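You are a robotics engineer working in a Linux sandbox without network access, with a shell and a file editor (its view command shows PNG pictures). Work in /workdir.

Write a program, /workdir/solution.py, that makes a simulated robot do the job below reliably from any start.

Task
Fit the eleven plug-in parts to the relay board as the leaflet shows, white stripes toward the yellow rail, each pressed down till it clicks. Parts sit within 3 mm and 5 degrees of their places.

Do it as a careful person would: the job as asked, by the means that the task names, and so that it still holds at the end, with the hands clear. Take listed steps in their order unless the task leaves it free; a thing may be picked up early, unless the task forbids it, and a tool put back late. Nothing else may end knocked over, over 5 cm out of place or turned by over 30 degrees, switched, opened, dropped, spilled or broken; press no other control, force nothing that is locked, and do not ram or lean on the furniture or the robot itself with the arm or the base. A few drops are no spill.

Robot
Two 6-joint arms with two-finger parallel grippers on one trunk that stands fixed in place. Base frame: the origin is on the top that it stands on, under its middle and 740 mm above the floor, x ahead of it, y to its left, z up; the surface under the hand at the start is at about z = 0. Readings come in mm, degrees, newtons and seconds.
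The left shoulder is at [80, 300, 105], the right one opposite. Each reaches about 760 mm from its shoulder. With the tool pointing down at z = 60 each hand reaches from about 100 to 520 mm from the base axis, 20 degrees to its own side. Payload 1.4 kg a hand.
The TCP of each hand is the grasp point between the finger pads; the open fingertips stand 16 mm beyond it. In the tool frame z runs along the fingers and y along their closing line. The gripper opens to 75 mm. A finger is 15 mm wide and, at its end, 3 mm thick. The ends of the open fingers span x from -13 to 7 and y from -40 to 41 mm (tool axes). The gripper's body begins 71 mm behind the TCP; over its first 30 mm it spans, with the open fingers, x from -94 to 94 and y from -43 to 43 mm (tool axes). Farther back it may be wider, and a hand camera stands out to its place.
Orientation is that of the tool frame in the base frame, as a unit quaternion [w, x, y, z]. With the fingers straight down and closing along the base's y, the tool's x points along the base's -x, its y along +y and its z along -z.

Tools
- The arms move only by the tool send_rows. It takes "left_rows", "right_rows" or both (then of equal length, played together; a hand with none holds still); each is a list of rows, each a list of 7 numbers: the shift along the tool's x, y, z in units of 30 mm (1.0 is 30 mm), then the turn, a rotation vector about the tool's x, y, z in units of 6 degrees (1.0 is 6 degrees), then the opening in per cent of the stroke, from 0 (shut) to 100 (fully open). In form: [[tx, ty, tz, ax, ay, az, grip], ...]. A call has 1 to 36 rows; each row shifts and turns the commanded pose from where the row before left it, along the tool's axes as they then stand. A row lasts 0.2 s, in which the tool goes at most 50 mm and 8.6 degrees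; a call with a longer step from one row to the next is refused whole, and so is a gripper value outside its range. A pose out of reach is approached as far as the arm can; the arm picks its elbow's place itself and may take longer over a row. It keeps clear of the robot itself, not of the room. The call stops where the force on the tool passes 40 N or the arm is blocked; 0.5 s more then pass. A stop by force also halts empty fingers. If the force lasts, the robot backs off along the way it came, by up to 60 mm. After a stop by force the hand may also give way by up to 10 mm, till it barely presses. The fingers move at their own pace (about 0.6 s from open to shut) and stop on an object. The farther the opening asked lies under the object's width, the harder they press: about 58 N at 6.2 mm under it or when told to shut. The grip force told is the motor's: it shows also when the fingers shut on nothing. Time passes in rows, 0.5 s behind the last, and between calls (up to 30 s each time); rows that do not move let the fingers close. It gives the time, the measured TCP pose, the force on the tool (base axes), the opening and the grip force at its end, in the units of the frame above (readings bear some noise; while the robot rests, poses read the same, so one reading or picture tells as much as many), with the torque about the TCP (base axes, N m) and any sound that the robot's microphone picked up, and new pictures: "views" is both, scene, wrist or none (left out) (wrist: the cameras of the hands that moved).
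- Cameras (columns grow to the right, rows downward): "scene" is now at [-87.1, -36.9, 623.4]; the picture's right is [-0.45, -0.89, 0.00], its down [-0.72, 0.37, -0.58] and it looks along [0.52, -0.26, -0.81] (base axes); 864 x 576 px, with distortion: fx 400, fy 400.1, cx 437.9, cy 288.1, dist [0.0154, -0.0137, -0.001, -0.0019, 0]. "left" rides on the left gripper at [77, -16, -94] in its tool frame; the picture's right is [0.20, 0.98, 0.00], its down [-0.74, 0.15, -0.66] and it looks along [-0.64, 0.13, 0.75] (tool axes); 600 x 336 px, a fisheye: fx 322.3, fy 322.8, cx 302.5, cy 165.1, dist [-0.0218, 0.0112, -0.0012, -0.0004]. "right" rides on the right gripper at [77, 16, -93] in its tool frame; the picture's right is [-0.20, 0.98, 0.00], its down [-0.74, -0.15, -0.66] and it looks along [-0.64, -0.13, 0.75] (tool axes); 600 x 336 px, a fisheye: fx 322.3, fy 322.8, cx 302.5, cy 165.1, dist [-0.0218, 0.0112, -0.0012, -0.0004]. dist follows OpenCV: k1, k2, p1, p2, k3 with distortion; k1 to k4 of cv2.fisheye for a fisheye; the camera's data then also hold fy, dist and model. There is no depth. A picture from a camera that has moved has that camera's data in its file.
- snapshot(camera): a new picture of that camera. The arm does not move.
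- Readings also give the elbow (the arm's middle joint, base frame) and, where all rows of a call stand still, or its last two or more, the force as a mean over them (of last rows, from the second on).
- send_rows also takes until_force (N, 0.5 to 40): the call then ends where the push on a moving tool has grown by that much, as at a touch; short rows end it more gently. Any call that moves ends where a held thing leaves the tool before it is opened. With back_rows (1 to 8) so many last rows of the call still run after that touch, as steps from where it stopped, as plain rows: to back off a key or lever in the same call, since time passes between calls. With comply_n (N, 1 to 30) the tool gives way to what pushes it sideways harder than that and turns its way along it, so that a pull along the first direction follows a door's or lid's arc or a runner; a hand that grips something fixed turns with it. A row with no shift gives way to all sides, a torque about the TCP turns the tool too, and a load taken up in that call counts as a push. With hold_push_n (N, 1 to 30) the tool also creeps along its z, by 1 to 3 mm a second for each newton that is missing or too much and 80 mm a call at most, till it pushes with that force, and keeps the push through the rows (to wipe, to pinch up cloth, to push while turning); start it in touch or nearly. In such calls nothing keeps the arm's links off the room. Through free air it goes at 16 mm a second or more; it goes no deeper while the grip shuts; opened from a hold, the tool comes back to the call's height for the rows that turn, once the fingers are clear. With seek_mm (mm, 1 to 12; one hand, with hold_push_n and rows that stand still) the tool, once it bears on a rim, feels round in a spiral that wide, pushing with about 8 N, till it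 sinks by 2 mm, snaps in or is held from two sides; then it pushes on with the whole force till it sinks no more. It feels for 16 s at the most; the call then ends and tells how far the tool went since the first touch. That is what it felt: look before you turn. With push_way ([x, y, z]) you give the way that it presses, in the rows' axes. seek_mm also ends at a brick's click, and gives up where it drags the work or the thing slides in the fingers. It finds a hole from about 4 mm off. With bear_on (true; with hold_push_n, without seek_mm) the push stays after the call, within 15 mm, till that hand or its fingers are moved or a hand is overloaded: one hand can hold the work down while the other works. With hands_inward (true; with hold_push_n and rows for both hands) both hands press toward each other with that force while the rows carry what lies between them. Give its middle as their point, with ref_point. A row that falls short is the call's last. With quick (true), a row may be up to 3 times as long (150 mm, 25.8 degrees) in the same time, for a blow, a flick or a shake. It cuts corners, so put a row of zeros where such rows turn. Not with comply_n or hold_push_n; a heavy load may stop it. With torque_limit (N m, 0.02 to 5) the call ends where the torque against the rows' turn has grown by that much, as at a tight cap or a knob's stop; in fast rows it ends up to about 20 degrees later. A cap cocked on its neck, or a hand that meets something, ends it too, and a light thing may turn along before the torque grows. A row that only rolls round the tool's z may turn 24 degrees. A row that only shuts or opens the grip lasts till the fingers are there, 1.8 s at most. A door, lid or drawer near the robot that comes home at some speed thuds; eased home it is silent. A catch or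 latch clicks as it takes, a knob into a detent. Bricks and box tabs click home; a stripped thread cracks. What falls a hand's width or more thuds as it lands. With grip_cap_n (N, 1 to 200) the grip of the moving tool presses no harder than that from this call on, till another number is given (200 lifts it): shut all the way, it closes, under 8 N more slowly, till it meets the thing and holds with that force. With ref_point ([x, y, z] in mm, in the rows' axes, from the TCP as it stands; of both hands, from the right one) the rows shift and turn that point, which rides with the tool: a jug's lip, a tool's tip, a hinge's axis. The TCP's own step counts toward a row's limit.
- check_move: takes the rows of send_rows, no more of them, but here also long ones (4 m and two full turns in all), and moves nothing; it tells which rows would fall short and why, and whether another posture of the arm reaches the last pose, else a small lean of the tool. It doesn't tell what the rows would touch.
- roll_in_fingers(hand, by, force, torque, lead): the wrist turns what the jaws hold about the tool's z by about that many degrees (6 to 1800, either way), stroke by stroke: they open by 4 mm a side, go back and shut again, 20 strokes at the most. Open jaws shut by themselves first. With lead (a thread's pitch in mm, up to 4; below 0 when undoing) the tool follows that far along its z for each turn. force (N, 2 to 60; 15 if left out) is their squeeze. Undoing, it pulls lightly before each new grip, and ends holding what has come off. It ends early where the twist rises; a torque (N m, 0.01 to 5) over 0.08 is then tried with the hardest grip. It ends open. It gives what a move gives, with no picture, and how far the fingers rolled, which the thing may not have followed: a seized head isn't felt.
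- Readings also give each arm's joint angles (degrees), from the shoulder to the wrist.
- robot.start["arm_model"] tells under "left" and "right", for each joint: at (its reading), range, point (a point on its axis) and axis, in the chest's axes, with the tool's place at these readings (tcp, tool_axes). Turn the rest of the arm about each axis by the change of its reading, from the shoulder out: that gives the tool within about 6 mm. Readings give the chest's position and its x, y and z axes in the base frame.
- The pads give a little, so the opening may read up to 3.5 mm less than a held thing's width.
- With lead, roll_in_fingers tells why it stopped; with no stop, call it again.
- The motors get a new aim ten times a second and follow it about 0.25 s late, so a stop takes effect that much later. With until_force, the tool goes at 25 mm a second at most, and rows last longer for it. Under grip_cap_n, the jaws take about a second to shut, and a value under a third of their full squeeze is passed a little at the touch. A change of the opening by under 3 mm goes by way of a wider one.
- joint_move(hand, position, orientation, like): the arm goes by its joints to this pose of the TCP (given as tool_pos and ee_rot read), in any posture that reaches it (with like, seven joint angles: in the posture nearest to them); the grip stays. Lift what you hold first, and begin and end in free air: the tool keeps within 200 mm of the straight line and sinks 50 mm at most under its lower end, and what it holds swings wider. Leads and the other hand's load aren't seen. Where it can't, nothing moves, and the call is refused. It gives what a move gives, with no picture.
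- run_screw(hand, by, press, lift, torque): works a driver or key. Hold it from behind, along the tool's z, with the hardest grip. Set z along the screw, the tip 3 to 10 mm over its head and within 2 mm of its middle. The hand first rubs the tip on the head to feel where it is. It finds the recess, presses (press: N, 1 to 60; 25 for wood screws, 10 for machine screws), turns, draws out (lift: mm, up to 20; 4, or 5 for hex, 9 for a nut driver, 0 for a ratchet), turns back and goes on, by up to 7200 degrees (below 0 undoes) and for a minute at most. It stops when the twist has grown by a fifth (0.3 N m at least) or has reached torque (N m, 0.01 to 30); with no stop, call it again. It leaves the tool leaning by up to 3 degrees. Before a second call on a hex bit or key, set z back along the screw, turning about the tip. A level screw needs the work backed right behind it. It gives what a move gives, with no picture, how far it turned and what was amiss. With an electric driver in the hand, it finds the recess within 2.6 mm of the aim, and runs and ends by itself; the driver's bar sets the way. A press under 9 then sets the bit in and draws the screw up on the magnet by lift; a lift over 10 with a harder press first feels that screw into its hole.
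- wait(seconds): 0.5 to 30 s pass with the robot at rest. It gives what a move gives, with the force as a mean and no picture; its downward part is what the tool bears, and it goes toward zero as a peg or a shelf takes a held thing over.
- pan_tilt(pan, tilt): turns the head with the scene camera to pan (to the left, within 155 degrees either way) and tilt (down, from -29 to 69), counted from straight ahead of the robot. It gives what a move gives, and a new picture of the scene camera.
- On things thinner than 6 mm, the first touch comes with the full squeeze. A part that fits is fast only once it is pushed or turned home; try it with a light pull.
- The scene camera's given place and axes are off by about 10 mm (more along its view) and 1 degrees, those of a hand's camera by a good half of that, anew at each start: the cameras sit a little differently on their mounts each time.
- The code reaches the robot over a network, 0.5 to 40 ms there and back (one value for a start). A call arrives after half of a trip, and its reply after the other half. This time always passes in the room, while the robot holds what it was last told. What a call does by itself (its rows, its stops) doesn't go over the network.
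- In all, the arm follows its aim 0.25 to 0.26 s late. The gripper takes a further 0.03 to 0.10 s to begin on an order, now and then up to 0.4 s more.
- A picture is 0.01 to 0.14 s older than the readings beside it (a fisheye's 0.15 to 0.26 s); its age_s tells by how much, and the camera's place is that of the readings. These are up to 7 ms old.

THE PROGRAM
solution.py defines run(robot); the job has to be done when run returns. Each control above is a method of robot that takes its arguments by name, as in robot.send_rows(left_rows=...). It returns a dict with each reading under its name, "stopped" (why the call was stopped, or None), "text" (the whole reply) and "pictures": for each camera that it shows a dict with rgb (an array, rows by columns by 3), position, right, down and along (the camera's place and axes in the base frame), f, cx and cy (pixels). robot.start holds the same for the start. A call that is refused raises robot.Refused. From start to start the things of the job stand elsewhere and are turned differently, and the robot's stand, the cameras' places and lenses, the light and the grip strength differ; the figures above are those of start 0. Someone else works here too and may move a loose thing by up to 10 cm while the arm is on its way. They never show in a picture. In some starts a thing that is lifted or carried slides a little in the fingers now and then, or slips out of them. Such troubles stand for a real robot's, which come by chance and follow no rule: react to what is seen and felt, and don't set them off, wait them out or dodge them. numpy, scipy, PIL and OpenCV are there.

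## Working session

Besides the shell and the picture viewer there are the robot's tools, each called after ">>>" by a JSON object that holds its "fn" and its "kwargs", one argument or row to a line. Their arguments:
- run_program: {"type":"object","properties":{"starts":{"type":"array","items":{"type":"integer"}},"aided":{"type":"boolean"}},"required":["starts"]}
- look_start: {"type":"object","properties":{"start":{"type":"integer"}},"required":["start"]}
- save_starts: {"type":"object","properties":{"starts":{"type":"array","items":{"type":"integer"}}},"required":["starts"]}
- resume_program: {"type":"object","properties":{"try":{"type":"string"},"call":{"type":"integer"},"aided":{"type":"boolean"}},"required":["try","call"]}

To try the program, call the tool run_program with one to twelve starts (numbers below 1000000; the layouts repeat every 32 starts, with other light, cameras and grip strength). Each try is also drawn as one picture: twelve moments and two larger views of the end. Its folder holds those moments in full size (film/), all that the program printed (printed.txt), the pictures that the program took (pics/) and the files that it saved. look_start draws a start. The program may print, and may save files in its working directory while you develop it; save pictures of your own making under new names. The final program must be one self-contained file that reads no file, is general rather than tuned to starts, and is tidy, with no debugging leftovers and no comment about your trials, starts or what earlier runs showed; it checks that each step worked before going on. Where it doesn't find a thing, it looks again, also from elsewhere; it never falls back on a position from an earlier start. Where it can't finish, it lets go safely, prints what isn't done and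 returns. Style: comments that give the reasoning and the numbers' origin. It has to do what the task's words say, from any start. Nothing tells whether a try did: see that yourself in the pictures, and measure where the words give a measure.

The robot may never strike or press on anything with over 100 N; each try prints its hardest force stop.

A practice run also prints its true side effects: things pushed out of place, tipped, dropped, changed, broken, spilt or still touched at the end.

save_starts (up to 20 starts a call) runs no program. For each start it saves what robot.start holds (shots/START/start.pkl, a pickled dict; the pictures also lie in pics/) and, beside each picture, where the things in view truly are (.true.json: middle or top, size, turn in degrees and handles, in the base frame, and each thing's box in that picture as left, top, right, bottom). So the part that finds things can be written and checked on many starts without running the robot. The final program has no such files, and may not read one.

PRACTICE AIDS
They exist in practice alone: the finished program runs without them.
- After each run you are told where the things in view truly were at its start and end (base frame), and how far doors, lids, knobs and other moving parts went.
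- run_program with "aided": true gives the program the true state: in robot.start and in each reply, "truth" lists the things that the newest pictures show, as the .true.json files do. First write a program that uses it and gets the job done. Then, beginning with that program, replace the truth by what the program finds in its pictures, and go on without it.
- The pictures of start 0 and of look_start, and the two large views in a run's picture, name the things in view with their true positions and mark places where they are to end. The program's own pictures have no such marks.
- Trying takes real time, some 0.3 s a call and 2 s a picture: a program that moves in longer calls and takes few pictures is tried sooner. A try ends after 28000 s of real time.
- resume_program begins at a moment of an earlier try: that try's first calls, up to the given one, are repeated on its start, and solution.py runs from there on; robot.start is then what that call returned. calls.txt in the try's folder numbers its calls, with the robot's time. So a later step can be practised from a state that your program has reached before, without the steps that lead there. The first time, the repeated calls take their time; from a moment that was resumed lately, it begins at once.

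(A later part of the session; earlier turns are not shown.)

```bash
cd /workdir; cat src/30_picture.py src/40_arm.py
```

```text
# --------------------------------------------------------------------------- pictures

# Brightness, red against green and yellow against blue, weighted to like noise.
OPPONENT = np.array([[1 / 3, 1 / 3, 1 / 3], [0.9, -0.9, 0], [0.375, 0.375, -0.75]], np.float32)


def log_chroma(rgb):
    logs = np.log(np.asarray(rgb, np.float32) + 4)
    return np.stack([logs[..., 0] - logs[..., 1], logs[..., 2] - logs[..., 1]], -1)


class Picture:
    """A picture with its lens and its camera's pose; `fingers` are the bodies that hide it."""

    def __init__(self, data, arm=None):
        self.raw = data["rgb"]
        self.size = np.array(self.raw.shape[1::-1])
        self.fisheye = data["model"] == "fisheye"
        self.focal = np.array([data["f"], data["fy"]])
        self.centre = np.array([data["cx"], data["cy"]])
        self.distortion = np.array(data["dist"], float)
        axes = np.array([data["right"], data["down"], data["along"]]).T
        self.pose = self.told = pose(Rotation.from_matrix(axes).as_matrix(), data["position"])
        self.camera, self.fingers = "scene", []
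        if arm:
            self.camera, self.read, self.causes = arm.hand, arm.read, arm.causes(arm.read)
            self.finger_shape = finger_shape(round(arm.width, 1))

    @property
    def eye(self):
        return self.pose[:3, 3]

    def project(self, points):
        local = (np.asarray(points, float) - self.eye) @ self.pose[:3, :3]
        k = self.distortion
        if self.fisheye:
            radius = np.hypot(local[..., 0], local[..., 1]) + 1e-9
            angle = np.arctan2(radius, local[..., 2])
            a2 = angle * angle
            bent = angle * (1 + a2 * (k[0] + a2 * (k[1] + a2 * (k[2] + a2 * k[3]))))
            return local[..., :2] * (bent / radius)[..., None] * self.focal + self.centre
        x, y = np.moveaxis(local[..., :2] / np.maximum(local[..., 2:], 1e-3), -1, 0)
        r2 = np.minimum(x * x + y * y, 3)
        gain = 1 + r2 * (k[0] + r2 * (k[1] + r2 * k[4]))
        flat = np.stack([x * gain + 2 * k[2] * x * y + k[3] * (r2 + 2 * x * x),
                         y * gain + 2 * k[3] * x * y + k[2] * (r2 + 2 * y * y)], -1)
        return flat * self.focal + self.centre

    def rays(self, pixels):
        pixels = np.asarray(pixels, float)
        matrix = np.array([[self.focal[0], 0, self.centre[0]],
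                           [0, self.focal[1], self.centre[1]], [0, 0, 1]])
        undistort = cv2.fisheye.undistortPoints if self.fisheye else cv2.undistortPoints
        flat = undistort(np.ascontiguousarray(pixels.reshape(-1, 1, 2)), matrix, self.distortion)
        local = unit(np.c_[flat[:, 0], np.ones(len(flat))])
        return (local @ self.pose[:3, :3].T).reshape(*pixels.shape[:-1], 3)

    def on_level(self, pixels, z):
        rays = self.rays(pixels)
        return self.eye + rays * ((z - self.eye[2]) / np.minimum(rays[..., 2:], -1e-3))

    def shows(self, pixels, margin=0):
        return ((pixels >= margin) & (pixels <= self.size - 1 - margin)).all(-1)

    @staticmethod
    def sample(image, pixels, method=cv2.INTER_LINEAR):
        """Values of an image at an (n, m, 2) array of pixels."""
        return cv2.remap(image, pixels.astype(np.float32), None, method,
                         borderMode=cv2.BORDER_REPLICATE)

    def bench_tint(self, points):
        """The commonest chroma at these points, most of which are on bare bench."""
        pixels = self.project(points[:, None])
        colours = self.sample(self.raw, pixels)[self.shows(pixels)]
        chroma = log_chroma(colours[colours.mean(1) > 65])
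        # Colour casts move the bench by up to 0.2; the pink blocks and the board lie farther.
        chroma = chroma[np.abs(chroma - log_chroma(BENCH_COLOUR)).max(1) < 0.25]
        if len(chroma) < 30:
            return None
        tint = np.median(chroma, 0)
        for radius in (0.1, 0.05, 0.03):
            distance = np.linalg.norm(chroma - tint, axis=1)
            tint = np.median(chroma[distance <= max(radius, distance.min())], 0)
        return tint

    def balance(self, tint):
        """Scale the colours so that the bench gets BENCH_COLOUR. A camera keeps its tint, but
        sets its exposure anew for each picture."""
        few = self.raw[::4, ::4].reshape(-1, 3)
        bench = few[(np.linalg.norm(log_chroma(few) - tint, axis=1) < 0.05) & (few[:, 1] > 50)]
        level = np.percentile(bench[:, 1], 60) if len(bench) > 150 else 150.0
        seen = (level + 4) * np.exp([tint[0], 0, tint[1]]) - 4
        self.rgb = self.raw * (BENCH_COLOUR / seen).astype(np.float32)
        self.features = cv2.GaussianBlur(self.rgb @ OPPONENT.T, (0, 0), 0.6)


# ------------------------------------------------------------- fitting shapes to edges

class Edges:
    """The edges of a body that a picture should show, with the step in colour across each."""

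    def __init__(self, picture, shape, frame, others=(), outline_only=False):
        self.picture = picture
        bodies = [(shape, frame), *others, *picture.fingers]
        eye, pixel = picture.eye, 1 / picture.focal[0]
        points, ways = apply(frame, shape.edge_points), shape.edge_ways @ frame[:3, :3].T
        depth, rays = np.linalg.norm(points - eye, axis=1), unit(points - eye)
        across = np.cross(rays, ways)
        keep = np.flatnonzero(picture.shows(picture.project(points), 4)
                              & (np.linalg.norm(across, axis=1) > 0.25)
                              & (rays @ picture.pose[:3, 2] > 0.3))
        keep = keep[cast(bodies, eye, rays[keep])[0] > depth[keep] - 0.5]
        across = unit(across)

        def beside(offsets):
            fan = np.vstack([rays[keep] + across[keep] * (pixel * d) for d in offsets])
            return [a.reshape(len(offsets), len(keep), *a.shape[1:]) for a in cast(bodies, eye, fan)]

        # A true edge has different surfaces on its two sides, the nearer one being the body's.
        reach, body, material, normal = beside((-0.1, 0.1))
        own = np.where(reach[0] < reach[1], body[0], body[1]) == 0
        differs = material[0] != material[1]
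        if not outline_only:
            differs |= ((normal[0] * normal[1]).sum(1) < 0.8) | (np.abs(reach[0] - reach[1]) > 3)
        keep = keep[own & differs & (np.abs(reach.min(0) - depth[keep]) < 0.5)]
        # It can be measured if both sides stay even for 2.5 pixels and no finger is near.
        _, body, material, normal = beside((-2.5, -1, 1, 2.5, -4, 4))
        colour = (shaded(material.ravel(), normal.reshape(-1, 3)) @ OPPONENT.T).reshape(6, -1, 3)
        step = (colour[2] + colour[3] - colour[1] - colour[0]) / 2
        size = np.linalg.norm(step, axis=1)
        uneven = (np.linalg.norm(colour[0] - colour[1], axis=1)
                  + np.linalg.norm(colour[2] - colour[3], axis=1))
        good = (uneven < 0.5 * size + 1) & (size > 6) & ~(body > len(others)).any(0)
        self.index, self.step = keep[good], step[good]
        self.crease = (material[1] == material[2])[good]
        self.local = shape.edge_points[self.index]
        points = points[self.index]
        pixels = picture.project(points)
        along = unit(picture.project(points + 0.2 * ways[self.index]) - pixels)
        self.normals = np.c_[-along[:, 1], along[:, 0]]
        outward = picture.project(points + 0.2 * across[self.index]) - pixels
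        self.normals *= np.sign((outward * self.normals).sum(1))[:, None]

    def match(self, frame, reach):
        """Find each edge within `reach` pixels of where the pose puts it, and weigh the find."""
        pixels = self.picture.project(apply(frame, self.local))
        self.found, self.weight = pixels, np.zeros(len(pixels))
        if not len(pixels):
            return
        offsets = np.arange(-reach - 1.5, reach + 1.51, 0.5)
        line = pixels[:, None] + offsets[:, None] * self.normals[:, None]
        along = (self.normals[:, ::-1] * [1, -1])[:, None]
        profile = sum(Picture.sample(self.picture.features, line + d * along, cv2.INTER_CUBIC)
                      for d in (-1.2, 0, 1.2)) / 3
        slope, offsets = profile[:, 4:] - profile[:, :-4], offsets[2:-2]
        size = np.linalg.norm(self.step, axis=1)
        rise = np.einsum("ijk,ik->ij", slope, unit(self.step))
        # Which of two faces of one material is the brighter depends on the lamps.
        rise = np.where(self.crease[:, None], np.maximum(rise, -0.5 * rise), rise)
        score = rise * np.clip(rise / (np.linalg.norm(slope, axis=2) + 1e-6), 0, 1) ** 2
        inner = score[:, 1:-1]
        peaks = np.where((inner >= score[:, :-2]) & (inner > score[:, 2:]), inner, 0)
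        merit = np.minimum(peaks / (0.45 * size[:, None]), 1) + 1e-4 * peaks
        best = (merit * np.exp(-0.7 * (offsets[1:-1] / reach) ** 2)).argmax(1)
        rows = np.arange(len(best))
        before, top, after = (rise[rows, best + k] for k in range(3))
        vertex = np.clip(0.5 * (before - after) / np.minimum(before - 2 * top + after, -1e-6), -1, 1)
        self.found = pixels + (offsets[best + 1] + 0.5 * vertex)[:, None] * self.normals
        strength = peaks[rows, best]
        self.weight = np.clip((strength - 2) / 14, 0, 1) * np.clip(strength / (0.25 * size), 0, 1)

    def misses(self, frame):
        """How far the edges found lie from those of the pose, in pixels."""
        return ((self.found - self.picture.project(apply(frame, self.local))) * self.normals).sum(1)

    def slopes(self, frame, pivot):
        """Pixels that each edge moves for each part of a twist about the pivot."""
        points = apply(frame, self.local)
        moved = self.picture.project(points + 0.01 * np.eye(3)[:, None])
        gradient = ((moved - self.picture.project(points)) * self.normals).sum(2).T / 0.01
        return np.c_[gradient, np.cross(points - pivot, gradient)]


class Fit:
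    """The pose of a shape that agrees best with the edges in the pictures and with a prior."""

    # Neighbouring edge points share their errors, so each counts as if good to one pixel only.
    PIXEL_ERROR = 1.0

    def __init__(self, pictures, shape, start, prior, reaches, others=(), pivot=None,
                 expected=None, outline_only=False):
        expected = start if expected is None else expected
        self.pivot = apply(expected, shape.middle) if pivot is None else pivot
        self.pose, made_at = start, None
        for reach in reaches:
            moved = np.inf if made_at is None else np.abs(
                apply(self.pose, shape.corners) - apply(made_at, shape.corners)).max()
            if moved > 1.5:
                made_at = self.pose
                self.edges = [Edges(p, shape, self.pose, others, outline_only) for p in pictures]
            for edges in self.edges:
                edges.match(self.pose, reach)
            weight = np.concatenate([edges.weight for edges in self.edges])
            miss = np.concatenate([edges.misses(self.pose) for edges in self.edges])
            slopes = np.vstack([edges.slopes(self.pose, self.pivot) for edges in self.edges])
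            pull = prior @ twist_between(self.pose, expected, self.pivot)
            twist = np.zeros(6)
            for scale in (0.6, 0.4, 0.25, 0.2, 0.2):
                trust = weight / (1 + ((miss - slopes @ twist) / (scale * reach + 0.5)) ** 2) ** 2
                weighted = slopes.T * (trust / self.PIXEL_ERROR ** 2)
                self.information = weighted @ slopes
                twist = np.linalg.solve(self.information + prior, weighted @ miss + pull)
            self.pose = twisted(self.pose, twist, self.pivot)
        self.pull = weighted @ (miss - slopes @ twist)
        close = weight * np.exp(-0.5 * ((miss - slopes @ twist) / 0.8) ** 2)
        due = np.concatenate([np.where(edges.crease, 0.3, 1) for edges in self.edges])
        self.matched = (close * due).sum()
        self.share = self.matched / max(due.sum(), 1)


# ---------------------------------------------------------------------------- the arms
# A posture is six angles: heading, shoulder, elbow, wrist pitch, wrist yaw (0 is straight)
# and roll. The lengths are those of robot.start["arm_model"], the same for both arms.

BASES = {"left": np.array([60.0, 300.0, 0.0]), "right": np.array([60.0, -300.0, 0.0])}
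SHOULDER_OUT, SHOULDER_UP = 20.4, 104.7
UPPER_ARM, FOREARM, CROOK, WRIST_LINK = 264.0, 251.9, 13.77, 73.65
WRIST_TO_TCP = np.array([44.0, 0.0, 166.4])
# The joints' ranges; the elbow ends where the arm is straight.
JOINT_LOW = np.array([-148.0, -88.0, CROOK, -88.0, -88.0, -118.0])
JOINT_HIGH = np.array([148.0, 118.0, 175.0, 88.0, 88.0, 118.0])
STROKE = 75.0
# The motors act as springs of this many N m per radian (measured against a seated part).
JOINT_SPRINGS = np.array([80, 80, 80, 10, 10, 10])
# How far a joint truly stands from its reading: an offset (degrees), a give under gravity
# (degrees per N m) and a play (degrees). These are measured values for this type of arm, and
# their spreads; the offsets have to be found anew each time.
USUAL_ERRORS = np.array([[0] * 6, [0, 0.02, 0, 0.35, 0, 0], [-0.11, 0, 0, -0.04, -0.06, -0.08]])
ERROR_SPREADS = np.array([[2.5] * 6, [1e-3, 0.05, 0.1, 0.2, 0.25, 1e-3], [0.05] * 6])
# The hand cameras as drawn: place, and the picture's right and line of sight, in tool axes.
MOUNTS = {"left": ((77.45, -16.2, -93.8), (0.2026, 0.9793, -0.0004), (-0.6432, 0.1334, 0.754)),
          "right": ((77.42, 16.09, -93.74), (-0.2029, 0.9792, 0.0), (-0.643, -0.1332, 0.7542))}


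def drawn_mount(hand):
    place, right, along = MOUNTS[hand]
    axes = np.array([right, np.cross(along, right), along]).T
    return pose(Rotation.from_matrix(axes).as_matrix(), place)


def arm_plane(heading):
    """Outward and leftward unit vectors for headings in radians, given as a column."""
    zero = np.zeros_like(heading)
    return (np.concatenate([np.cos(heading), np.sin(heading), zero], -1),
            np.concatenate([-np.sin(heading), np.cos(heading), zero], -1))


def chain(hand, postures):
    """Tool poses, a point on each joint's axis, and these axes, for any array of postures."""
    heading, shoulder, elbow, pitch, yaw, roll = np.moveaxis(np.radians(postures)[..., None], -2, 0)
    out, left = arm_plane(heading)

    def way(lean):
        return out * np.sin(lean) + UP * np.cos(lean)

    lean = shoulder + elbow + pitch
    links = [BASES[hand] + 0 * out, SHOULDER_OUT * out + SHOULDER_UP * UP, UPPER_ARM * way(shoulder),
             FOREARM * way(shoulder + elbow - np.radians(CROOK)), WRIST_LINK * way(lean), 0 * out]
    joints = np.cumsum(np.stack(links, -2), -2)
    across, z = way(lean + np.pi / 2), way(lean) * np.cos(yaw) - left * np.sin(yaw)
    x = across * np.cos(roll) + np.cross(z, across) * np.sin(roll)
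    tools = np.tile(np.eye(4), (*x.shape[:-1], 1, 1))
    tools[..., :3, :3] = np.stack([x, np.cross(z, x), z], -1)
    tools[..., :3, 3] = joints[..., 5, :] + tools[..., :3, :3] @ WRIST_TO_TCP
    return tools, joints, np.stack([UP + 0 * out, left, left, left, across, z], -2)


def postures_for(hand, tools):
    """The postures that give these tool poses; out of reach the elbow comes out below its range."""
    x, z = tools[..., :3, 0], tools[..., :3, 2]
    wrist = tools[..., :3, 3] - tools[..., :3, :3] @ WRIST_TO_TCP - BASES[hand]
    heading = np.arctan2(wrist[..., 1], wrist[..., 0])
    out, left = arm_plane(heading[..., None])
    yaw = np.arcsin(np.clip(-(z * left).sum(-1), -1, 1))
    lean = np.arctan2((z * out).sum(-1), z[..., 2]) % (2 * np.pi)
    across = out * np.cos(lean)[..., None] - UP * np.sin(lean)[..., None]
    roll = np.arctan2((x * np.cross(z, across)).sum(-1), (x * across).sum(-1))
    far = (wrist * out).sum(-1) - SHOULDER_OUT - WRIST_LINK * np.sin(lean)
    high = wrist[..., 2] - SHOULDER_UP - WRIST_LINK * np.cos(lean)
    cosine = (far ** 2 + high ** 2 - UPPER_ARM ** 2 - FOREARM ** 2) / (2 * UPPER_ARM * FOREARM)
    bend = np.arccos(np.clip(cosine, -1, 1))
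    shoulder = np.arctan2(far, high) - np.arctan2(FOREARM * np.sin(bend),
                                                  UPPER_ARM + FOREARM * np.cos(bend))
    elbow = bend + np.radians(CROOK) - np.maximum(cosine - 1, 0)
    return np.degrees(np.stack([heading, shoulder, elbow, lean - shoulder - elbow, yaw, roll], -1))


def gravity_torques(hand, postures):
    """Rough joint torques in N m, from masses of 1.3, 1, 0.5 and 0.9 kg along the arm."""
    tools, joints, axes = chain(hand, postures)
    gripper = joints[..., 5, :] + 56 * tools[..., :3, 2]
    torques = np.zeros(np.shape(postures))
    for place, mass, carried_by in ((joints[..., 2, :], 1.3, 2), (joints[..., 3, :], 1.0, 3),
                                    (joints[..., 4, :], 0.5, 4), (gripper, 0.9, 6)):
        moments = np.cross(place[..., None, :] - joints, -0.00981 * mass * UP)
        torques[..., :carried_by] += (moments * axes).sum(-1)[..., :carried_by]
    return torques


class Arm:
    """One arm. Its methods take and give true poses: the readings corrected by `errors`."""

    ROW_SHIFT, ROW_TURN = 40.0, 7.5     # under the 50 mm and 8.6 degrees that a row may have

    def __init__(self, robot, hand):
        self.robot, self.hand, self.base = robot, hand, BASES[hand]
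        self.errors = USUAL_ERRORS
        self.play, self.read, self.strained = np.zeros(6), None, None
        self.take(robot.start)
        self.opening, self.parked, self.load, self.sounds = STROKE, False, None, ""

    def take(self, reply):
        """Note a reply's readings. The TCP is told more finely than the angles, so it trims them."""
        mirror = -1 if self.hand == "left" else 1
        read = np.delete(reply[self.hand + "_joint angles"], 2) - [0, 0, 0, 0, 90, 0]
        read *= [mirror, 1, 1, 1, mirror, mirror]
        tool, joints, axes = chain(self.hand, read)
        levers = np.radians(np.cross(axes, tool[:3, 3] - joints)).T
        miss = reply[self.hand + "_tool_pos"] - tool[:3, 3]
        read += levers.T @ np.linalg.solve(levers @ levers.T + 4 * np.eye(3), miss)
        if self.read is not None:
            self.play = np.clip(self.play + (read - self.read) / 0.15, -1, 1)
        self.read, self.reply = read, reply
        self.width = reply[self.hand + "_width"]
        self.force = np.array(reply[self.hand + "_ft_force"])

    def causes(self, read):
        """What each row of `errors` is multiplied by at these readings."""
        ones = np.ones(np.shape(read))
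        return np.stack([ones, gravity_torques(self.hand, read), ones * self.play], -2)

    def readings_for(self, postures):
        rough = postures - self.errors[0]
        return postures - (self.errors * self.causes(rough)).sum(-2)

    @property
    def posture(self):
        return self.read + (self.errors * self.causes(self.read)).sum(0)

    @property
    def tool(self):
        return chain(self.hand, self.posture)[0]

    def spare(self, postures):
        """Degrees that are left to the nearest end of a joint's range."""
        read = postures - self.errors[0]
        return np.minimum(read - JOINT_LOW, JOINT_HIGH - read).min(-1)

    def send(self, postures, opening=None, rest=0, **options):
        """One row to each posture, then `rest` still rows. True if all of them were played."""
        self.relax()
        self.opening = self.opening if opening is None else float(np.clip(opening, 0, STROKE))
        return self.play_rows([self.posture, *postures], rest, **options)

    def play_rows(self, postures, rest, **options):
        tools, grip = chain(self.hand, self.readings_for(np.array(postures)))[0], 100 * self.opening / STROKE
        rows = []
        for before, after in zip(tools, tools[1:]):
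            step = inverse(before) @ after
            rows.append([*step[:3, 3] / 30, *np.degrees(rotvec_of(step[:3, :3])) / 6, grip])
        rows = np.array(rows + [[0, 0, 0, 0, 0, 0, grip]] * rest).tolist()
        for first in range(0, len(rows), 36):
            self.take(self.robot.send_rows(**{self.hand + "_rows": rows[first:first + 36]}, **options))
            self.sounds += " " + self.reply.get("heard", "")
            if self.reply["stopped"] or any("out of reach" in key for key in self.reply):
                return False
        return True

    def bear(self, tools, forces, point=(0, 0, 0), rest=1):
        """Press with these forces, a row or more each, at a point of the tool held in these poses:
        each joint is sent past its place by as much as makes its spring give the torque."""
        postures = postures_for(self.hand, np.array(tools))
        _, joints, axes = chain(self.hand, postures)
        levers = np.cross(axes, (np.array(tools) @ [*point, 1])[:, None, :3] - joints) / 1000
        aims = postures + np.degrees((levers * np.array(forces)[:, None]).sum(2) / JOINT_SPRINGS)
        aims = np.clip(aims, JOINT_LOW + self.errors[0], JOINT_HIGH + self.errors[0])
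        stations = [self.posture if self.strained is None else self.strained, *aims]
        done = self.play_rows(stations[:1] + self.through(stations), rest)
        self.strained = aims[-1] if done else None
        return done

    def relax(self):
        """Take the command back to where the arm is, so that it does not jump when it lets go."""
        if self.strained is not None:
            self.bear([self.tool], [np.zeros(3)], rest=0)
            self.strained = None

    def through(self, stations):
        return [posture for a, b in zip(stations, stations[1:])
                for posture in self.paced(lambda s, a=a, b=b: a + s * (b - a))]

    def paced(self, path, longest=ROW_SHIFT):
        """The fewest postures along path(0..1) whose steps each fit into a row."""
        for count in itertools.count(1):
            postures = path(np.linspace(0, 1, count + 1)[:, None])
            tools = chain(self.hand, postures)[0]
            shifts = np.linalg.norm(np.diff(tools[:, :3, 3], axis=0), axis=1)
            cosines = ((tools[1:, :3, :3] * tools[:-1, :3, :3]).sum((1, 2)) - 1) / 2
            if shifts.max() <= longest and cosines.min() >= np.cos(np.radians(self.ROW_TURN)):
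                return list(postures[1:])

    def swing(self, stations, **options):
        """Go by the joints through these postures."""
        return self.send(self.through([self.posture, *stations]), **options)

    def slide(self, target, longest=ROW_SHIFT, **options):
        """Go to a tool pose in a straight line."""
        start = self.tool
        twist = twist_between(start, target, start[:3, 3])

        def line(shares):
            tools = np.array([twisted(start, share * twist, start[:3, 3]) for share in shares])
            return postures_for(self.hand, tools)

        return self.send(self.paced(line, longest), **options)

    def settle(self, target, within):
        """The soft joints stop a little short; add what is missing till it is small."""
        for _ in range(4):
            miss = twist_between(self.tool, target, target[:3, 3])
            if np.linalg.norm(miss * [1, 1, 1, 50, 50, 50]) < within:
                break
            self.slide(target, rest=1)
```

```bash
cd /workdir; cat src/44_survey.py src/46_room.py src/50_find.py
```

```text
# ------------------------------------------------------------------------ calibration

class Thing:
    """Something whose pose is known to within `doubt` mm. `resting` things stand flat, at their
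    present height."""

    def __init__(self, kind, shape, frame, resting=True, doubt=0.0):
        self.kind, self.shape, self.resting, self.doubt = kind, shape, resting, doubt
        self.pose = self.first_pose = frame

    @property
    def middle(self):
        return apply(self.pose, self.shape.middle)

    @property
    def body(self):
        return self.shape, self.pose

    def block(self):
        """Its place is in doubt, but not its height."""
        sideways = self.doubt * np.sqrt(1 - np.minimum(self.pose[2, :3] ** 2, 1))
        return Block(self.pose, self.shape.low - sideways, self.shape.high + sideways)

    def prior(self, shift, angle, height, tilt):
        """Stiffness of the pose; `height` and `tilt` count for a resting thing only."""
        if self.resting:
            return stiffness([shift, shift, height], [tilt, tilt, angle])
        return stiffness(shift, angle)


def lever(arm_length):
    """Turns a twist about one point into the twist about a point this far from it."""
    matrix = np.eye(6)
    matrix[:3, 3:] = np.cross(np.eye(3), arm_length).T
    return matrix


class Survey:
    """Finds the joints' errors, the cameras' true mounts and the things' poses that together
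    explain all pictures best (least squares). It gets better with every thing looked at."""

    # What is left unexplained in a camera's pose, in mm and degrees.
    UNEXPLAINED = np.linalg.inv(stiffness(0.4, 0.1))

    def __init__(self, arms):
        self.arms, self.sightings, self.weighed = arms, [], 0
        # For each camera: the twist of its mount, in its own axes.
        self.mounts = {name: np.zeros(6) for name in ("left", "right", "scene")}

    def mount(self, camera):
        drawn = drawn_mount(camera) if camera in self.arms else np.eye(4)
        return drawn @ pose(turn(self.mounts[camera][3:]), self.mounts[camera][:3])

    def place(self, picture):
        """Give a picture the pose that the calibration now tells for it."""
        if picture.camera not in self.arms:
            picture.pose = picture.told @ self.mount("scene")
            return
        posture = picture.read + (self.arms[picture.camera].errors * picture.causes).sum(0)
        picture.tool, picture.joints, picture.axes = chain(picture.camera, posture)
        picture.pose = picture.tool @ self.mount(picture.camera)
        picture.fingers = [(picture.finger_shape, picture.tool)]

    def add(self, picture, fit, thing=None):
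        """Note a fit in one picture, in the camera's axes. Without a thing it is of the fingers."""
        axes = np.kron(np.eye(2), picture.pose[:3, :3])
        information, pull = axes.T @ fit.information @ axes, axes.T @ fit.pull
        pivot = apply(inverse(picture.pose), fit.pivot)
        spread = lever(pivot) @ self.UNEXPLAINED @ lever(pivot).T
        softening = np.linalg.inv(np.eye(6) + information @ spread)
        view = copy.copy(picture)
        view.raw = view.rgb = view.features = None
        self.sightings.append((view, thing, inverse(picture.pose) @ fit.pose, pivot,
                               softening @ information, softening @ pull))

    def solve(self, pictures, rounds=3):
        """Improve all unknowns, and place these pictures anew."""
        things = list(dict.fromkeys(thing for _, thing, *_ in self.sightings if thing))
        mount_at = {name: 6 * i for i, name in enumerate(self.mounts)}
        arm_at = {name: 18 + 18 * i for i, name in enumerate(self.arms)}
        thing_at = {thing: 54 + 6 * i for i, thing in enumerate(things)}
        # The task gives the cameras' errors: 10 mm and 1 degree, about half that on a hand.
        priors = np.concatenate(
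            [np.diag(stiffness([4, 4, 7], 0.5))] * 2 + [np.diag(stiffness([10, 10, 20], 1))]
            + [ERROR_SPREADS.ravel() ** -2] * 2
            + [np.diag(thing.prior(100, 30, 0.25, 0.2 if thing.shape is BOARD else 0.6)) for thing in things])
        for _ in range(rounds):
            now = np.concatenate(
                [*self.mounts.values()] + [(arm.errors - USUAL_ERRORS).ravel() for arm in self.arms.values()]
                + [twist_between(t.first_pose, t.pose, t.middle) for t in things])
            matrix, vector = np.diag(priors), -priors * now
            self.strains = []
            for picture, thing, relative, pivot, information, pull in self.sightings:
                self.place(picture)
                columns = [mount_at[picture.camera] + np.arange(6)]
                slopes = [-lever(pivot)]
                if thing:
                    to_camera = np.kron(np.eye(2), picture.pose[:3, :3].T)
                    point = apply(picture.pose, pivot)
                    columns.append(thing_at[thing] + np.arange(6))
                    slopes.append(to_camera @ lever(point - thing.middle))
                    if picture.camera in self.arms:
                        swings = np.c_[np.cross(picture.axes, point - picture.joints), picture.axes]
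                        columns.append(arm_at[picture.camera] + np.arange(18))
                        slopes += [-to_camera @ np.radians(swings.T) * cause for cause in picture.causes]
                predicted = inverse(picture.pose) @ (thing.pose if thing else picture.tool)
                miss = twist_between(predicted, relative, pivot)
                columns, slopes = np.concatenate(columns), np.hstack(slopes)
                # A fit that has gone wrong disagrees with all the others, and is weighed down.
                self.strains.append(miss @ information @ miss)
                trust = 1 / (1 + self.strains[-1] / 40) if len(self.strains) <= self.weighed else 1
                matrix[np.ix_(columns, columns)] += trust * slopes.T @ information @ slopes
                vector[columns] += trust * slopes.T @ (information @ miss + pull)
            step = np.linalg.solve(matrix, vector)
            for name, at in mount_at.items():
                self.mounts[name] = self.mounts[name] + step[at:at + 6]
            for name, at in arm_at.items():
                self.arms[name].errors = self.arms[name].errors + step[at:at + 18].reshape(3, 6)
            for thing, at in thing_at.items():
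                thing.pose = twisted(thing.pose, step[at:at + 6], thing.middle)
        self.weighed = len(self.sightings)
        for picture in pictures:
            self.place(picture)

# ------------------------------------------------------------------- keeping clear

def finger_spheres(opening):
    """Rows of x, y, z, radius in the tool frame that fill both fingers."""
    sections = np.array(FINGER_SECTIONS[::-1])
    spheres = []
    for z in (FINGERTIP - 1.5, 10, 5, -1, -8, -16, -26, -37, -50, -62):
        back, front, inner, outer = (np.interp(z, sections[:, 0], c) for c in sections.T[1:])
        radius = (outer - inner) / 2
        count = max(3, int((front - back) / (2 * radius + 1)) + 1)
        spheres += [(x, side * (opening + inner + outer) / 2, z, radius) for side in (-1, 1)
                    for x in np.linspace(back + radius, front - radius, count)]
    return np.array(spheres)


def palm_spheres(hand):
    """The gripper's rail plate and motor, and the camera on its rod."""
    side = -1 if hand == "left" else 1
    plate = [(x, y, -79, 10) for x in np.linspace(-84, -4, 5) for y in np.linspace(-35, 35, 5)]
    motor = [(-44, 0, z, 36) for z in (-112, -140, -168)] + [(-84, 0, -100, 18)]
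    rod = [(-20 + 100 * s, side * 18 * s, -125 + 12 * s, 8) for s in np.linspace(0.2, 0.9, 5)]
    return np.array(plate + motor + rod + [(88, side * 18, -107, 19)], float)


def shape_spheres(shape, frame):
    """Points on a part's edges, to stand for it while it is carried."""
    ticks = [np.linspace(a, b, 5) for a, b in zip(shape.low, shape.high)]
    grid = np.array(list(itertools.product(*ticks)))
    rim = grid[((grid == shape.low) | (grid == shape.high)).sum(1) >= 2]
    nearest = np.linalg.norm(rim[:, None] - shape.corners, axis=2).argmin(1)
    points = np.where(shape.distance(rim)[:, None] < 0.5, rim, shape.corners[nearest])
    points = np.unique(apply(frame, points).round(2), axis=0)
    return np.c_[points, np.zeros(len(points))]


def link_spheres(joints):
    """Centres and radii of spheres along the upper arm, the forearm and the wrist."""
    shares = np.array([0.3, 0.5, 0.7, 0.85, 1])[:, None]
    centres = [joints[..., i:i + 1, :] * (1 - shares) + joints[..., i + 1:i + 2, :] * shares
               for i in (1, 2)] + [joints[..., 4:5, :]]
    return np.concatenate(centres, -2), np.array([38] * 4 + [50] + [42] * 5 + [45.0])


class Block:
    """An obstacle: a box, swollen by a radius and by the doubt about its place."""

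    def __init__(self, frame, low, high, swell=0.0):
        self.axes, self.swell = frame[:3, :3], swell
        self.middle = apply(frame, (np.array(low) + high) / 2)
        self.half = (np.array(high) - low) / 2

    def distance(self, points):
        beyond = np.abs((points - self.middle) @ self.axes) - self.half
        outside = np.sqrt((np.maximum(beyond, 0) ** 2).sum(-1))
        return outside + np.minimum(beyond.max(-1), 0) - self.swell


def post(x, y, radius, top):
    return Block(pose(position=(x, y, 0)), (0, 0, -100), (0, 0, top - radius), radius)


def gaps(blocks, centres, radii, most):
    """The gap between each row of spheres and each block; gaps over `most` read as `most`."""
    result = np.full((len(centres), len(blocks)), float(most))
    if len(centres):
        middles = centres.mean(1)
        reach = (np.linalg.norm(centres - middles[:, None], axis=2) + radii).max() + most
        for column, block in enumerate(blocks):
            near = np.flatnonzero(block.distance(middles) < reach)
            if len(near):
                result[near, column] = np.minimum((block.distance(centres[near]) - radii).min(1), most)
    return result


def carried(tools, spheres):
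    return spheres[:, :3] @ np.swapaxes(tools[..., :3, :3], -1, -2) + tools[..., None, :3, 3]


def fold_gaps(arm, postures, opening):
    """How far the hand is from where the robot stops it short of its own upper arm, base and
    base plate. The robot reckons by its readings, and with these thick sizes (from check_move)."""
    tools, joints, _ = chain(arm.hand, arm.readings_for(postures))
    fingers, palm = finger_spheres(opening)[::3], palm_spheres(arm.hand)
    spheres = np.vstack([fingers, palm])
    thickness = np.r_[np.full(len(fingers), 47), np.where(palm[:, 2] > -80, 56, 34)]
    centres, upper = carried(tools, spheres), (joints[:, 2] - joints[:, 1])[:, None]
    offsets = centres - joints[:, None, 1]
    share = np.clip((offsets * upper).sum(-1, keepdims=True) / UPPER_ARM ** 2, 0, 1)
    result = np.linalg.norm(offsets - share * upper, axis=-1) - thickness
    plate = Block(pose(position=arm.base), (-17, -92, 0), (17, 92, 51), 17)
    column = post(*arm.base[:2], 55, 158).distance(centres) + 12 * (thickness == 47)
    return (np.minimum(result, np.minimum(plate.distance(centres), column)) - spheres[:, 3]).min(1)


def flat_top(height):
    return Block(np.eye(4), (-3000, -3000, -500), (3000, 3000, height))


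class Room:
    """What one arm has to keep clear of."""

    # The fingertips may come close to things, as they are where the camera is most exact; the
    # rest of the hand and the arm keep this much more distance. Gaps over FAR do not matter.
    PALM_MARGIN, ARM_MARGIN, FAR = 3.0, 10.0, 40.0

    def __init__(self, arm, blocks):
        self.arm, self.blocks = arm, blocks
        self.palm = palm_spheres(arm.hand)

    def gaps(self, postures, opening, load=None, most=FAR):
        """For each posture, the gap to each block; `load` are the spheres of a carried part."""
        tools, joints, _ = chain(self.arm.hand, postures)
        fingers = finger_spheres(opening) if load is None else np.vstack([finger_spheres(opening), load])
        groups = [(carried(tools, fingers), fingers[:, 3]),
                  (carried(tools, self.palm), self.palm[:, 3] + self.PALM_MARGIN)]
        links, radii = link_spheres(joints)
        groups += [(links[:, part], radii[part] + self.ARM_MARGIN) for part in (slice(5), slice(5, None))]
        return np.min([gaps(self.blocks, *group, most) for group in groups], 0)

    def clearance(self, postures, opening, load=None, most=FAR):
        """The smallest gap in each posture; negative also where the robot would refuse it."""
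        result = self.gaps(postures, opening, load, most).min(1, initial=most)
        return np.where(fold_gaps(self.arm, postures, opening) > 2, result, -1) if len(postures) else result

    def route(self, start, goal, opening, load=None, margin=10.0):
        """Postures to swing through from start to goal, or None. A way costs its length, and
        more where it is close to things. Near its ends it may be as tight as the ends are."""
        stations = [start, goal]
        for end in (start, goal):
            drawn_back = np.r_[end[0], -15, 100, 55, 0, end[5]]
            stations += [end + [swing, -lift, 0, 0, 0, 0] for swing, lift in ((0, 5), (0, 12), (0, 25), (-9, 6), (9, 6))]
            stations += [end + [0, -12, 14, 0, 0, 0], end + [0, 0, -15, -10, 0, 0],
                         (end + drawn_back) / 2 - [0, 8, 0, 0, 0, 0], drawn_back, drawn_back * [1, 1, 1, 1, 1, 0]]
        stations = np.array(stations)
        lengths = np.linalg.norm((stations[:, None] - stations) * [1, 1, 1, 0.5, 0.5, 0.3], axis=2) + 4

        def all_gaps(postures):
            # The robot's own sizes include a margin, so next to none is added to them.
            own = 3 * fold_gaps(self.arm, postures, opening) + margin - 3
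            return np.c_[self.gaps(postures, opening, load), np.minimum(own, self.FAR)]

        at_ends, tcps = all_gaps(stations[:2]), chain(self.arm.hand, stations[:2])[0][:, :3, 3]

        @functools.cache
        def cost(i, j):
            postures = np.linspace(stations[i], stations[j], int(lengths[i, j] / 2) + 2)
            found = all_gaps(postures)
            gone = np.linalg.norm(chain(self.arm.hand, postures)[0][:, None, :3, 3] - tcps, axis=2)
            if (found < np.minimum((at_ends - 2.5 + 0.1 * gone[..., None]).min(1), margin)).any():
                return np.inf
            return lengths[i, j] * (1 + 4 * (((1 - found / self.FAR) ** 2).max(1)).mean())

        # A leg is first queued at its length alone, and looked at only when its turn comes.
        queue, done = [(0.0, 0.0, True, [0])], set()
        while queue:
            _, spent, priced, way = heapq.heappop(queue)
            here = way[-1]
            if here in done:
                continue
            if not priced:
                spent += cost(*way[-2:])
                if spent < np.inf:
                    heapq.heappush(queue, (spent + lengths[here, 1] - 4, spent, True, way))
            elif here == 1:
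                return list(stations[way[1:]])
            else:
                done.add(here)
                for station in set(range(len(stations))) - done:
                    if station == 1 or self.arm.spare(stations[station]) > 2:
                        hope = spent + lengths[here, station] + lengths[station, 1] - 4
                        heapq.heappush(queue, (hope, spent, False, way + [station]))
        return None

# ------------------------------------------------------------------ finding the fixtures

def ramp(value, low, high):
    return np.clip((value - low) / (high - low), 0, 1)


def band(value, low, high, soft):
    return ramp(np.minimum(value - low, high - value), -soft, soft)


# Ranges of log(red / green) and of log(blue / green), and the least green value.
TINTS = {"pcb": ((-3, -0.42), (-3, -0.2), 0), "rail": ((-0.03, 0.38), (-3, -0.55), 0),
         "pink": ((0.17, 0.5), (-0.08, 0.12), 35), "beige": ((0.02, 0.35), (-0.4, -0.09), 40),
         "bench": ((-0.22, -0.07), (-0.02, 0.14), 42), "paper": ((-0.04, 0.12), (-0.2, 0.0), 100),
         "sign": ((-3, -0.6), (0.25, 3), 0), "white": ((-0.12, 0.16), (-0.25, 0.03), 120),
         "orange": ((0.3, 0.65), (-3, -0.35), 0), "yellow": ((0.0, 0.3), (-3, -0.55), 30),
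         "red": ((0.6, 3), (-0.35, 0.1), 0), "purple": ((0.08, 0.7), (0.26, 3), 0),
         "blue": ((-0.7, -0.28), (0.16, 0.5), 25), "green": ((-3, -0.36), (-0.65, -0.19), 0),
         "black": ((-0.1, 0.16), (-0.16, 0.1), -20)}


def likeness(rgb, material):
    """From 0 to 1: how much each pixel looks like the material, in light or shade."""
    red, green, blue = np.moveaxis(np.log(np.maximum(rgb, 0) + 12), -1, 0)
    reds, blues, darkest = TINTS[material]
    bright = ramp(-rgb[..., 1], -85, -62) if material == "black" else ramp(rgb[..., 1] - darkest, -15, 15)
    return band(red - green, *reds, 0.03) * band(blue - green, *blues, 0.03) * bright


def lay_template(picture, patches, low, high, yaws, cell):
    """Score a flat pattern at every place between the corners `low` and `high` and at every
    yaw. A patch is (material, z, weight, rectangles). Gives the scores, xs and ys."""
    half = int(max(np.hypot(max(map(abs, xs)), max(map(abs, ys)))
                   for *_, rectangles in patches for xs, ys in rectangles) / cell) + 1
    xs, ys = (np.arange(a - half * cell, b + half * cell + 1e-6, cell) for a, b in zip(low, high))
    grid = np.stack(np.meshgrid(xs, ys, indexing="ij"), -1)
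    maps = []
    for material, z, _, _ in patches:
        points = np.dstack([grid, np.full(grid.shape[:2], z)])
        pixels = picture.project(points)
        seen = picture.shows(pixels)
        if picture.fingers:
            rays = unit(points - picture.eye).reshape(-1, 3)
            seen &= cast(picture.fingers, picture.eye, rays)[1].reshape(seen.shape) < 0
        likely = likeness(Picture.sample(picture.rgb, pixels), material)
        maps.append(np.where(seen, likely - 0.3, 0).astype(np.float32))
    local = np.stack(np.meshgrid(*[np.arange(-half, half + 1) * cell] * 2, indexing="ij"), -1)
    scores = []
    for yaw in yaws:
        x, y = np.moveaxis(local @ about_z(yaw)[:2, :2], -1, 0)
        score = 0
        for (_, _, weight, rectangles), seen in zip(patches, maps):
            mask = sum(ramp(np.minimum(x - xa, xb - x), -cell / 2, cell / 2)
                       * ramp(np.minimum(y - ya, yb - y), -cell / 2, cell / 2)
                       for (xa, xb), (ya, yb) in rectangles).astype(np.float32)
            score = score + weight * cv2.matchTemplate(seen, mask / mask.sum(), cv2.TM_CCORR)
        scores.append(score)
    return np.array(scores), xs[half:-half], ys[half:-half]


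def best_laid(scores, xs, ys, yaws):
    turned, i, j = np.unravel_index(scores.argmax(), scores.shape)
    return pose(about_z(yaws[turned]), (xs[i], ys[j], 0)), scores.max()


def border(wide, deep, width):
    """Four rectangles that frame one of the given half sizes."""
    return [((-wide, wide), (deep, deep + width)), ((-wide, wide), (-deep - width, -deep)),
            ((wide, wide + width), (-deep, deep)), ((-wide - width, -wide), (-deep, deep))]


def socket_patches(material):
    return [(span(x, wide), span(y, deep))
            for x, y, wide, deep, _, made_of in SOCKETS.values() if made_of == material]


BOARD_PATTERN = [("pcb", PCB_TOP, 1.5, [((-125, 125), (-78, 78))]),
                 ("pcb", PCB_TOP, -1.0, border(128, 82, 14)),
                 ("rail", PCB_TOP, 0.6, [((-125, 125), (-88, -78))]),
                 ("black", PCB_TOP + 8, 0.5, socket_patches("black")),
                 ("beige", PCB_TOP + 8, 0.4, socket_patches("beige"))]
# The leaflet's card leans back by 0.47 mm for each mm of height.
LEAFLET_PATTERN = [("paper", 8, 1.0, [((-210, 210), (-98, -88))]),
                   ("bench", 0, 0.6, [((-210, 210), (-122, -102))]),
                   ("paper", 0, -1.0, [((-210, 210), (-122, -102))]),
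                   ("paper", 30, 0.4, [((-210, -190), (-95, -70)), ((190, 210), (-95, -70))]),
                   ("paper", 30, -0.4, [((-235, -215), (-100, -80)), ((215, 235), (-100, -80))])]
BLOCK_PATTERN = [("pink", 12, 1.0, [((-85, 85), (-70, 70))]), ("pink", 12, -0.6, border(88, 73, 10))]


def find_pattern(picture, pattern, middle, reach, yaws):
    """Where the pattern fits best within `reach` of a point: coarsely first, then finely."""
    frame, _ = best_laid(*lay_template(picture, pattern, middle[:2] - reach, middle[:2] + reach, yaws, 8), yaws)
    near, yaws = frame[:2, 3], heading_of(frame[:, 0]) + np.arange(-4, 4.1, 1)
    return best_laid(*lay_template(picture, pattern, near - 12, near + 12, yaws, 3), yaws)


def wall_distance(picture, board):
    """How far behind the board's middle the blue strip at the foot of the wall stands, or None."""
    rows, columns = np.nonzero(likeness(picture.rgb[::2, ::2], "sign") > 0.9)
    depths = apply(inverse(board), picture.on_level(2.0 * np.c_[columns, rows], 0))[:, 1] if len(rows) else rows
    counts, limits = np.histogram(depths, np.arange(150, 800, 5))
    # A blue relay gives a few dozen such pixels, the strip hundreds, over 100 mm of depth.
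    strip = np.flatnonzero((np.convolve(counts > 3, np.ones(12), "valid") == 12))
    return limits[strip[0]] if len(strip) else None


def fit_fingers(picture):
    """Shift the fingers' outline till it is dark inside and bright outside, then fit its edges."""
    shape, frame = picture.fingers.pop()
    edges = Edges(picture, shape, frame, outline_only=True)
    dark = cv2.GaussianBlur(ramp(-picture.rgb.max(2), -105, -80), (0, 0), 3)
    inward = 5 * edges.normals[::2] * -np.sign(edges.step[::2, :1])
    steps = np.arange(-15, 15.1, 2.5)
    shifts = np.array(list(itertools.product(steps, steps, 2 * steps))) @ picture.pose[:3, :3].T
    pixels = picture.project(apply(frame, edges.local[::2]) + shifts[:, None])
    contrast = picture.sample(dark, pixels + inward) - picture.sample(dark, pixels - inward)
    start = shifted(frame, shifts[(contrast * picture.shows(pixels)).sum(1).argmax()])
    fit = Fit([picture], shape, start, stiffness(8, 0.7), (10, 7, 5, 3, 2, 2), pivot=picture.eye,
              outline_only=True)
    picture.fingers.append((shape, frame))
    return fit
```

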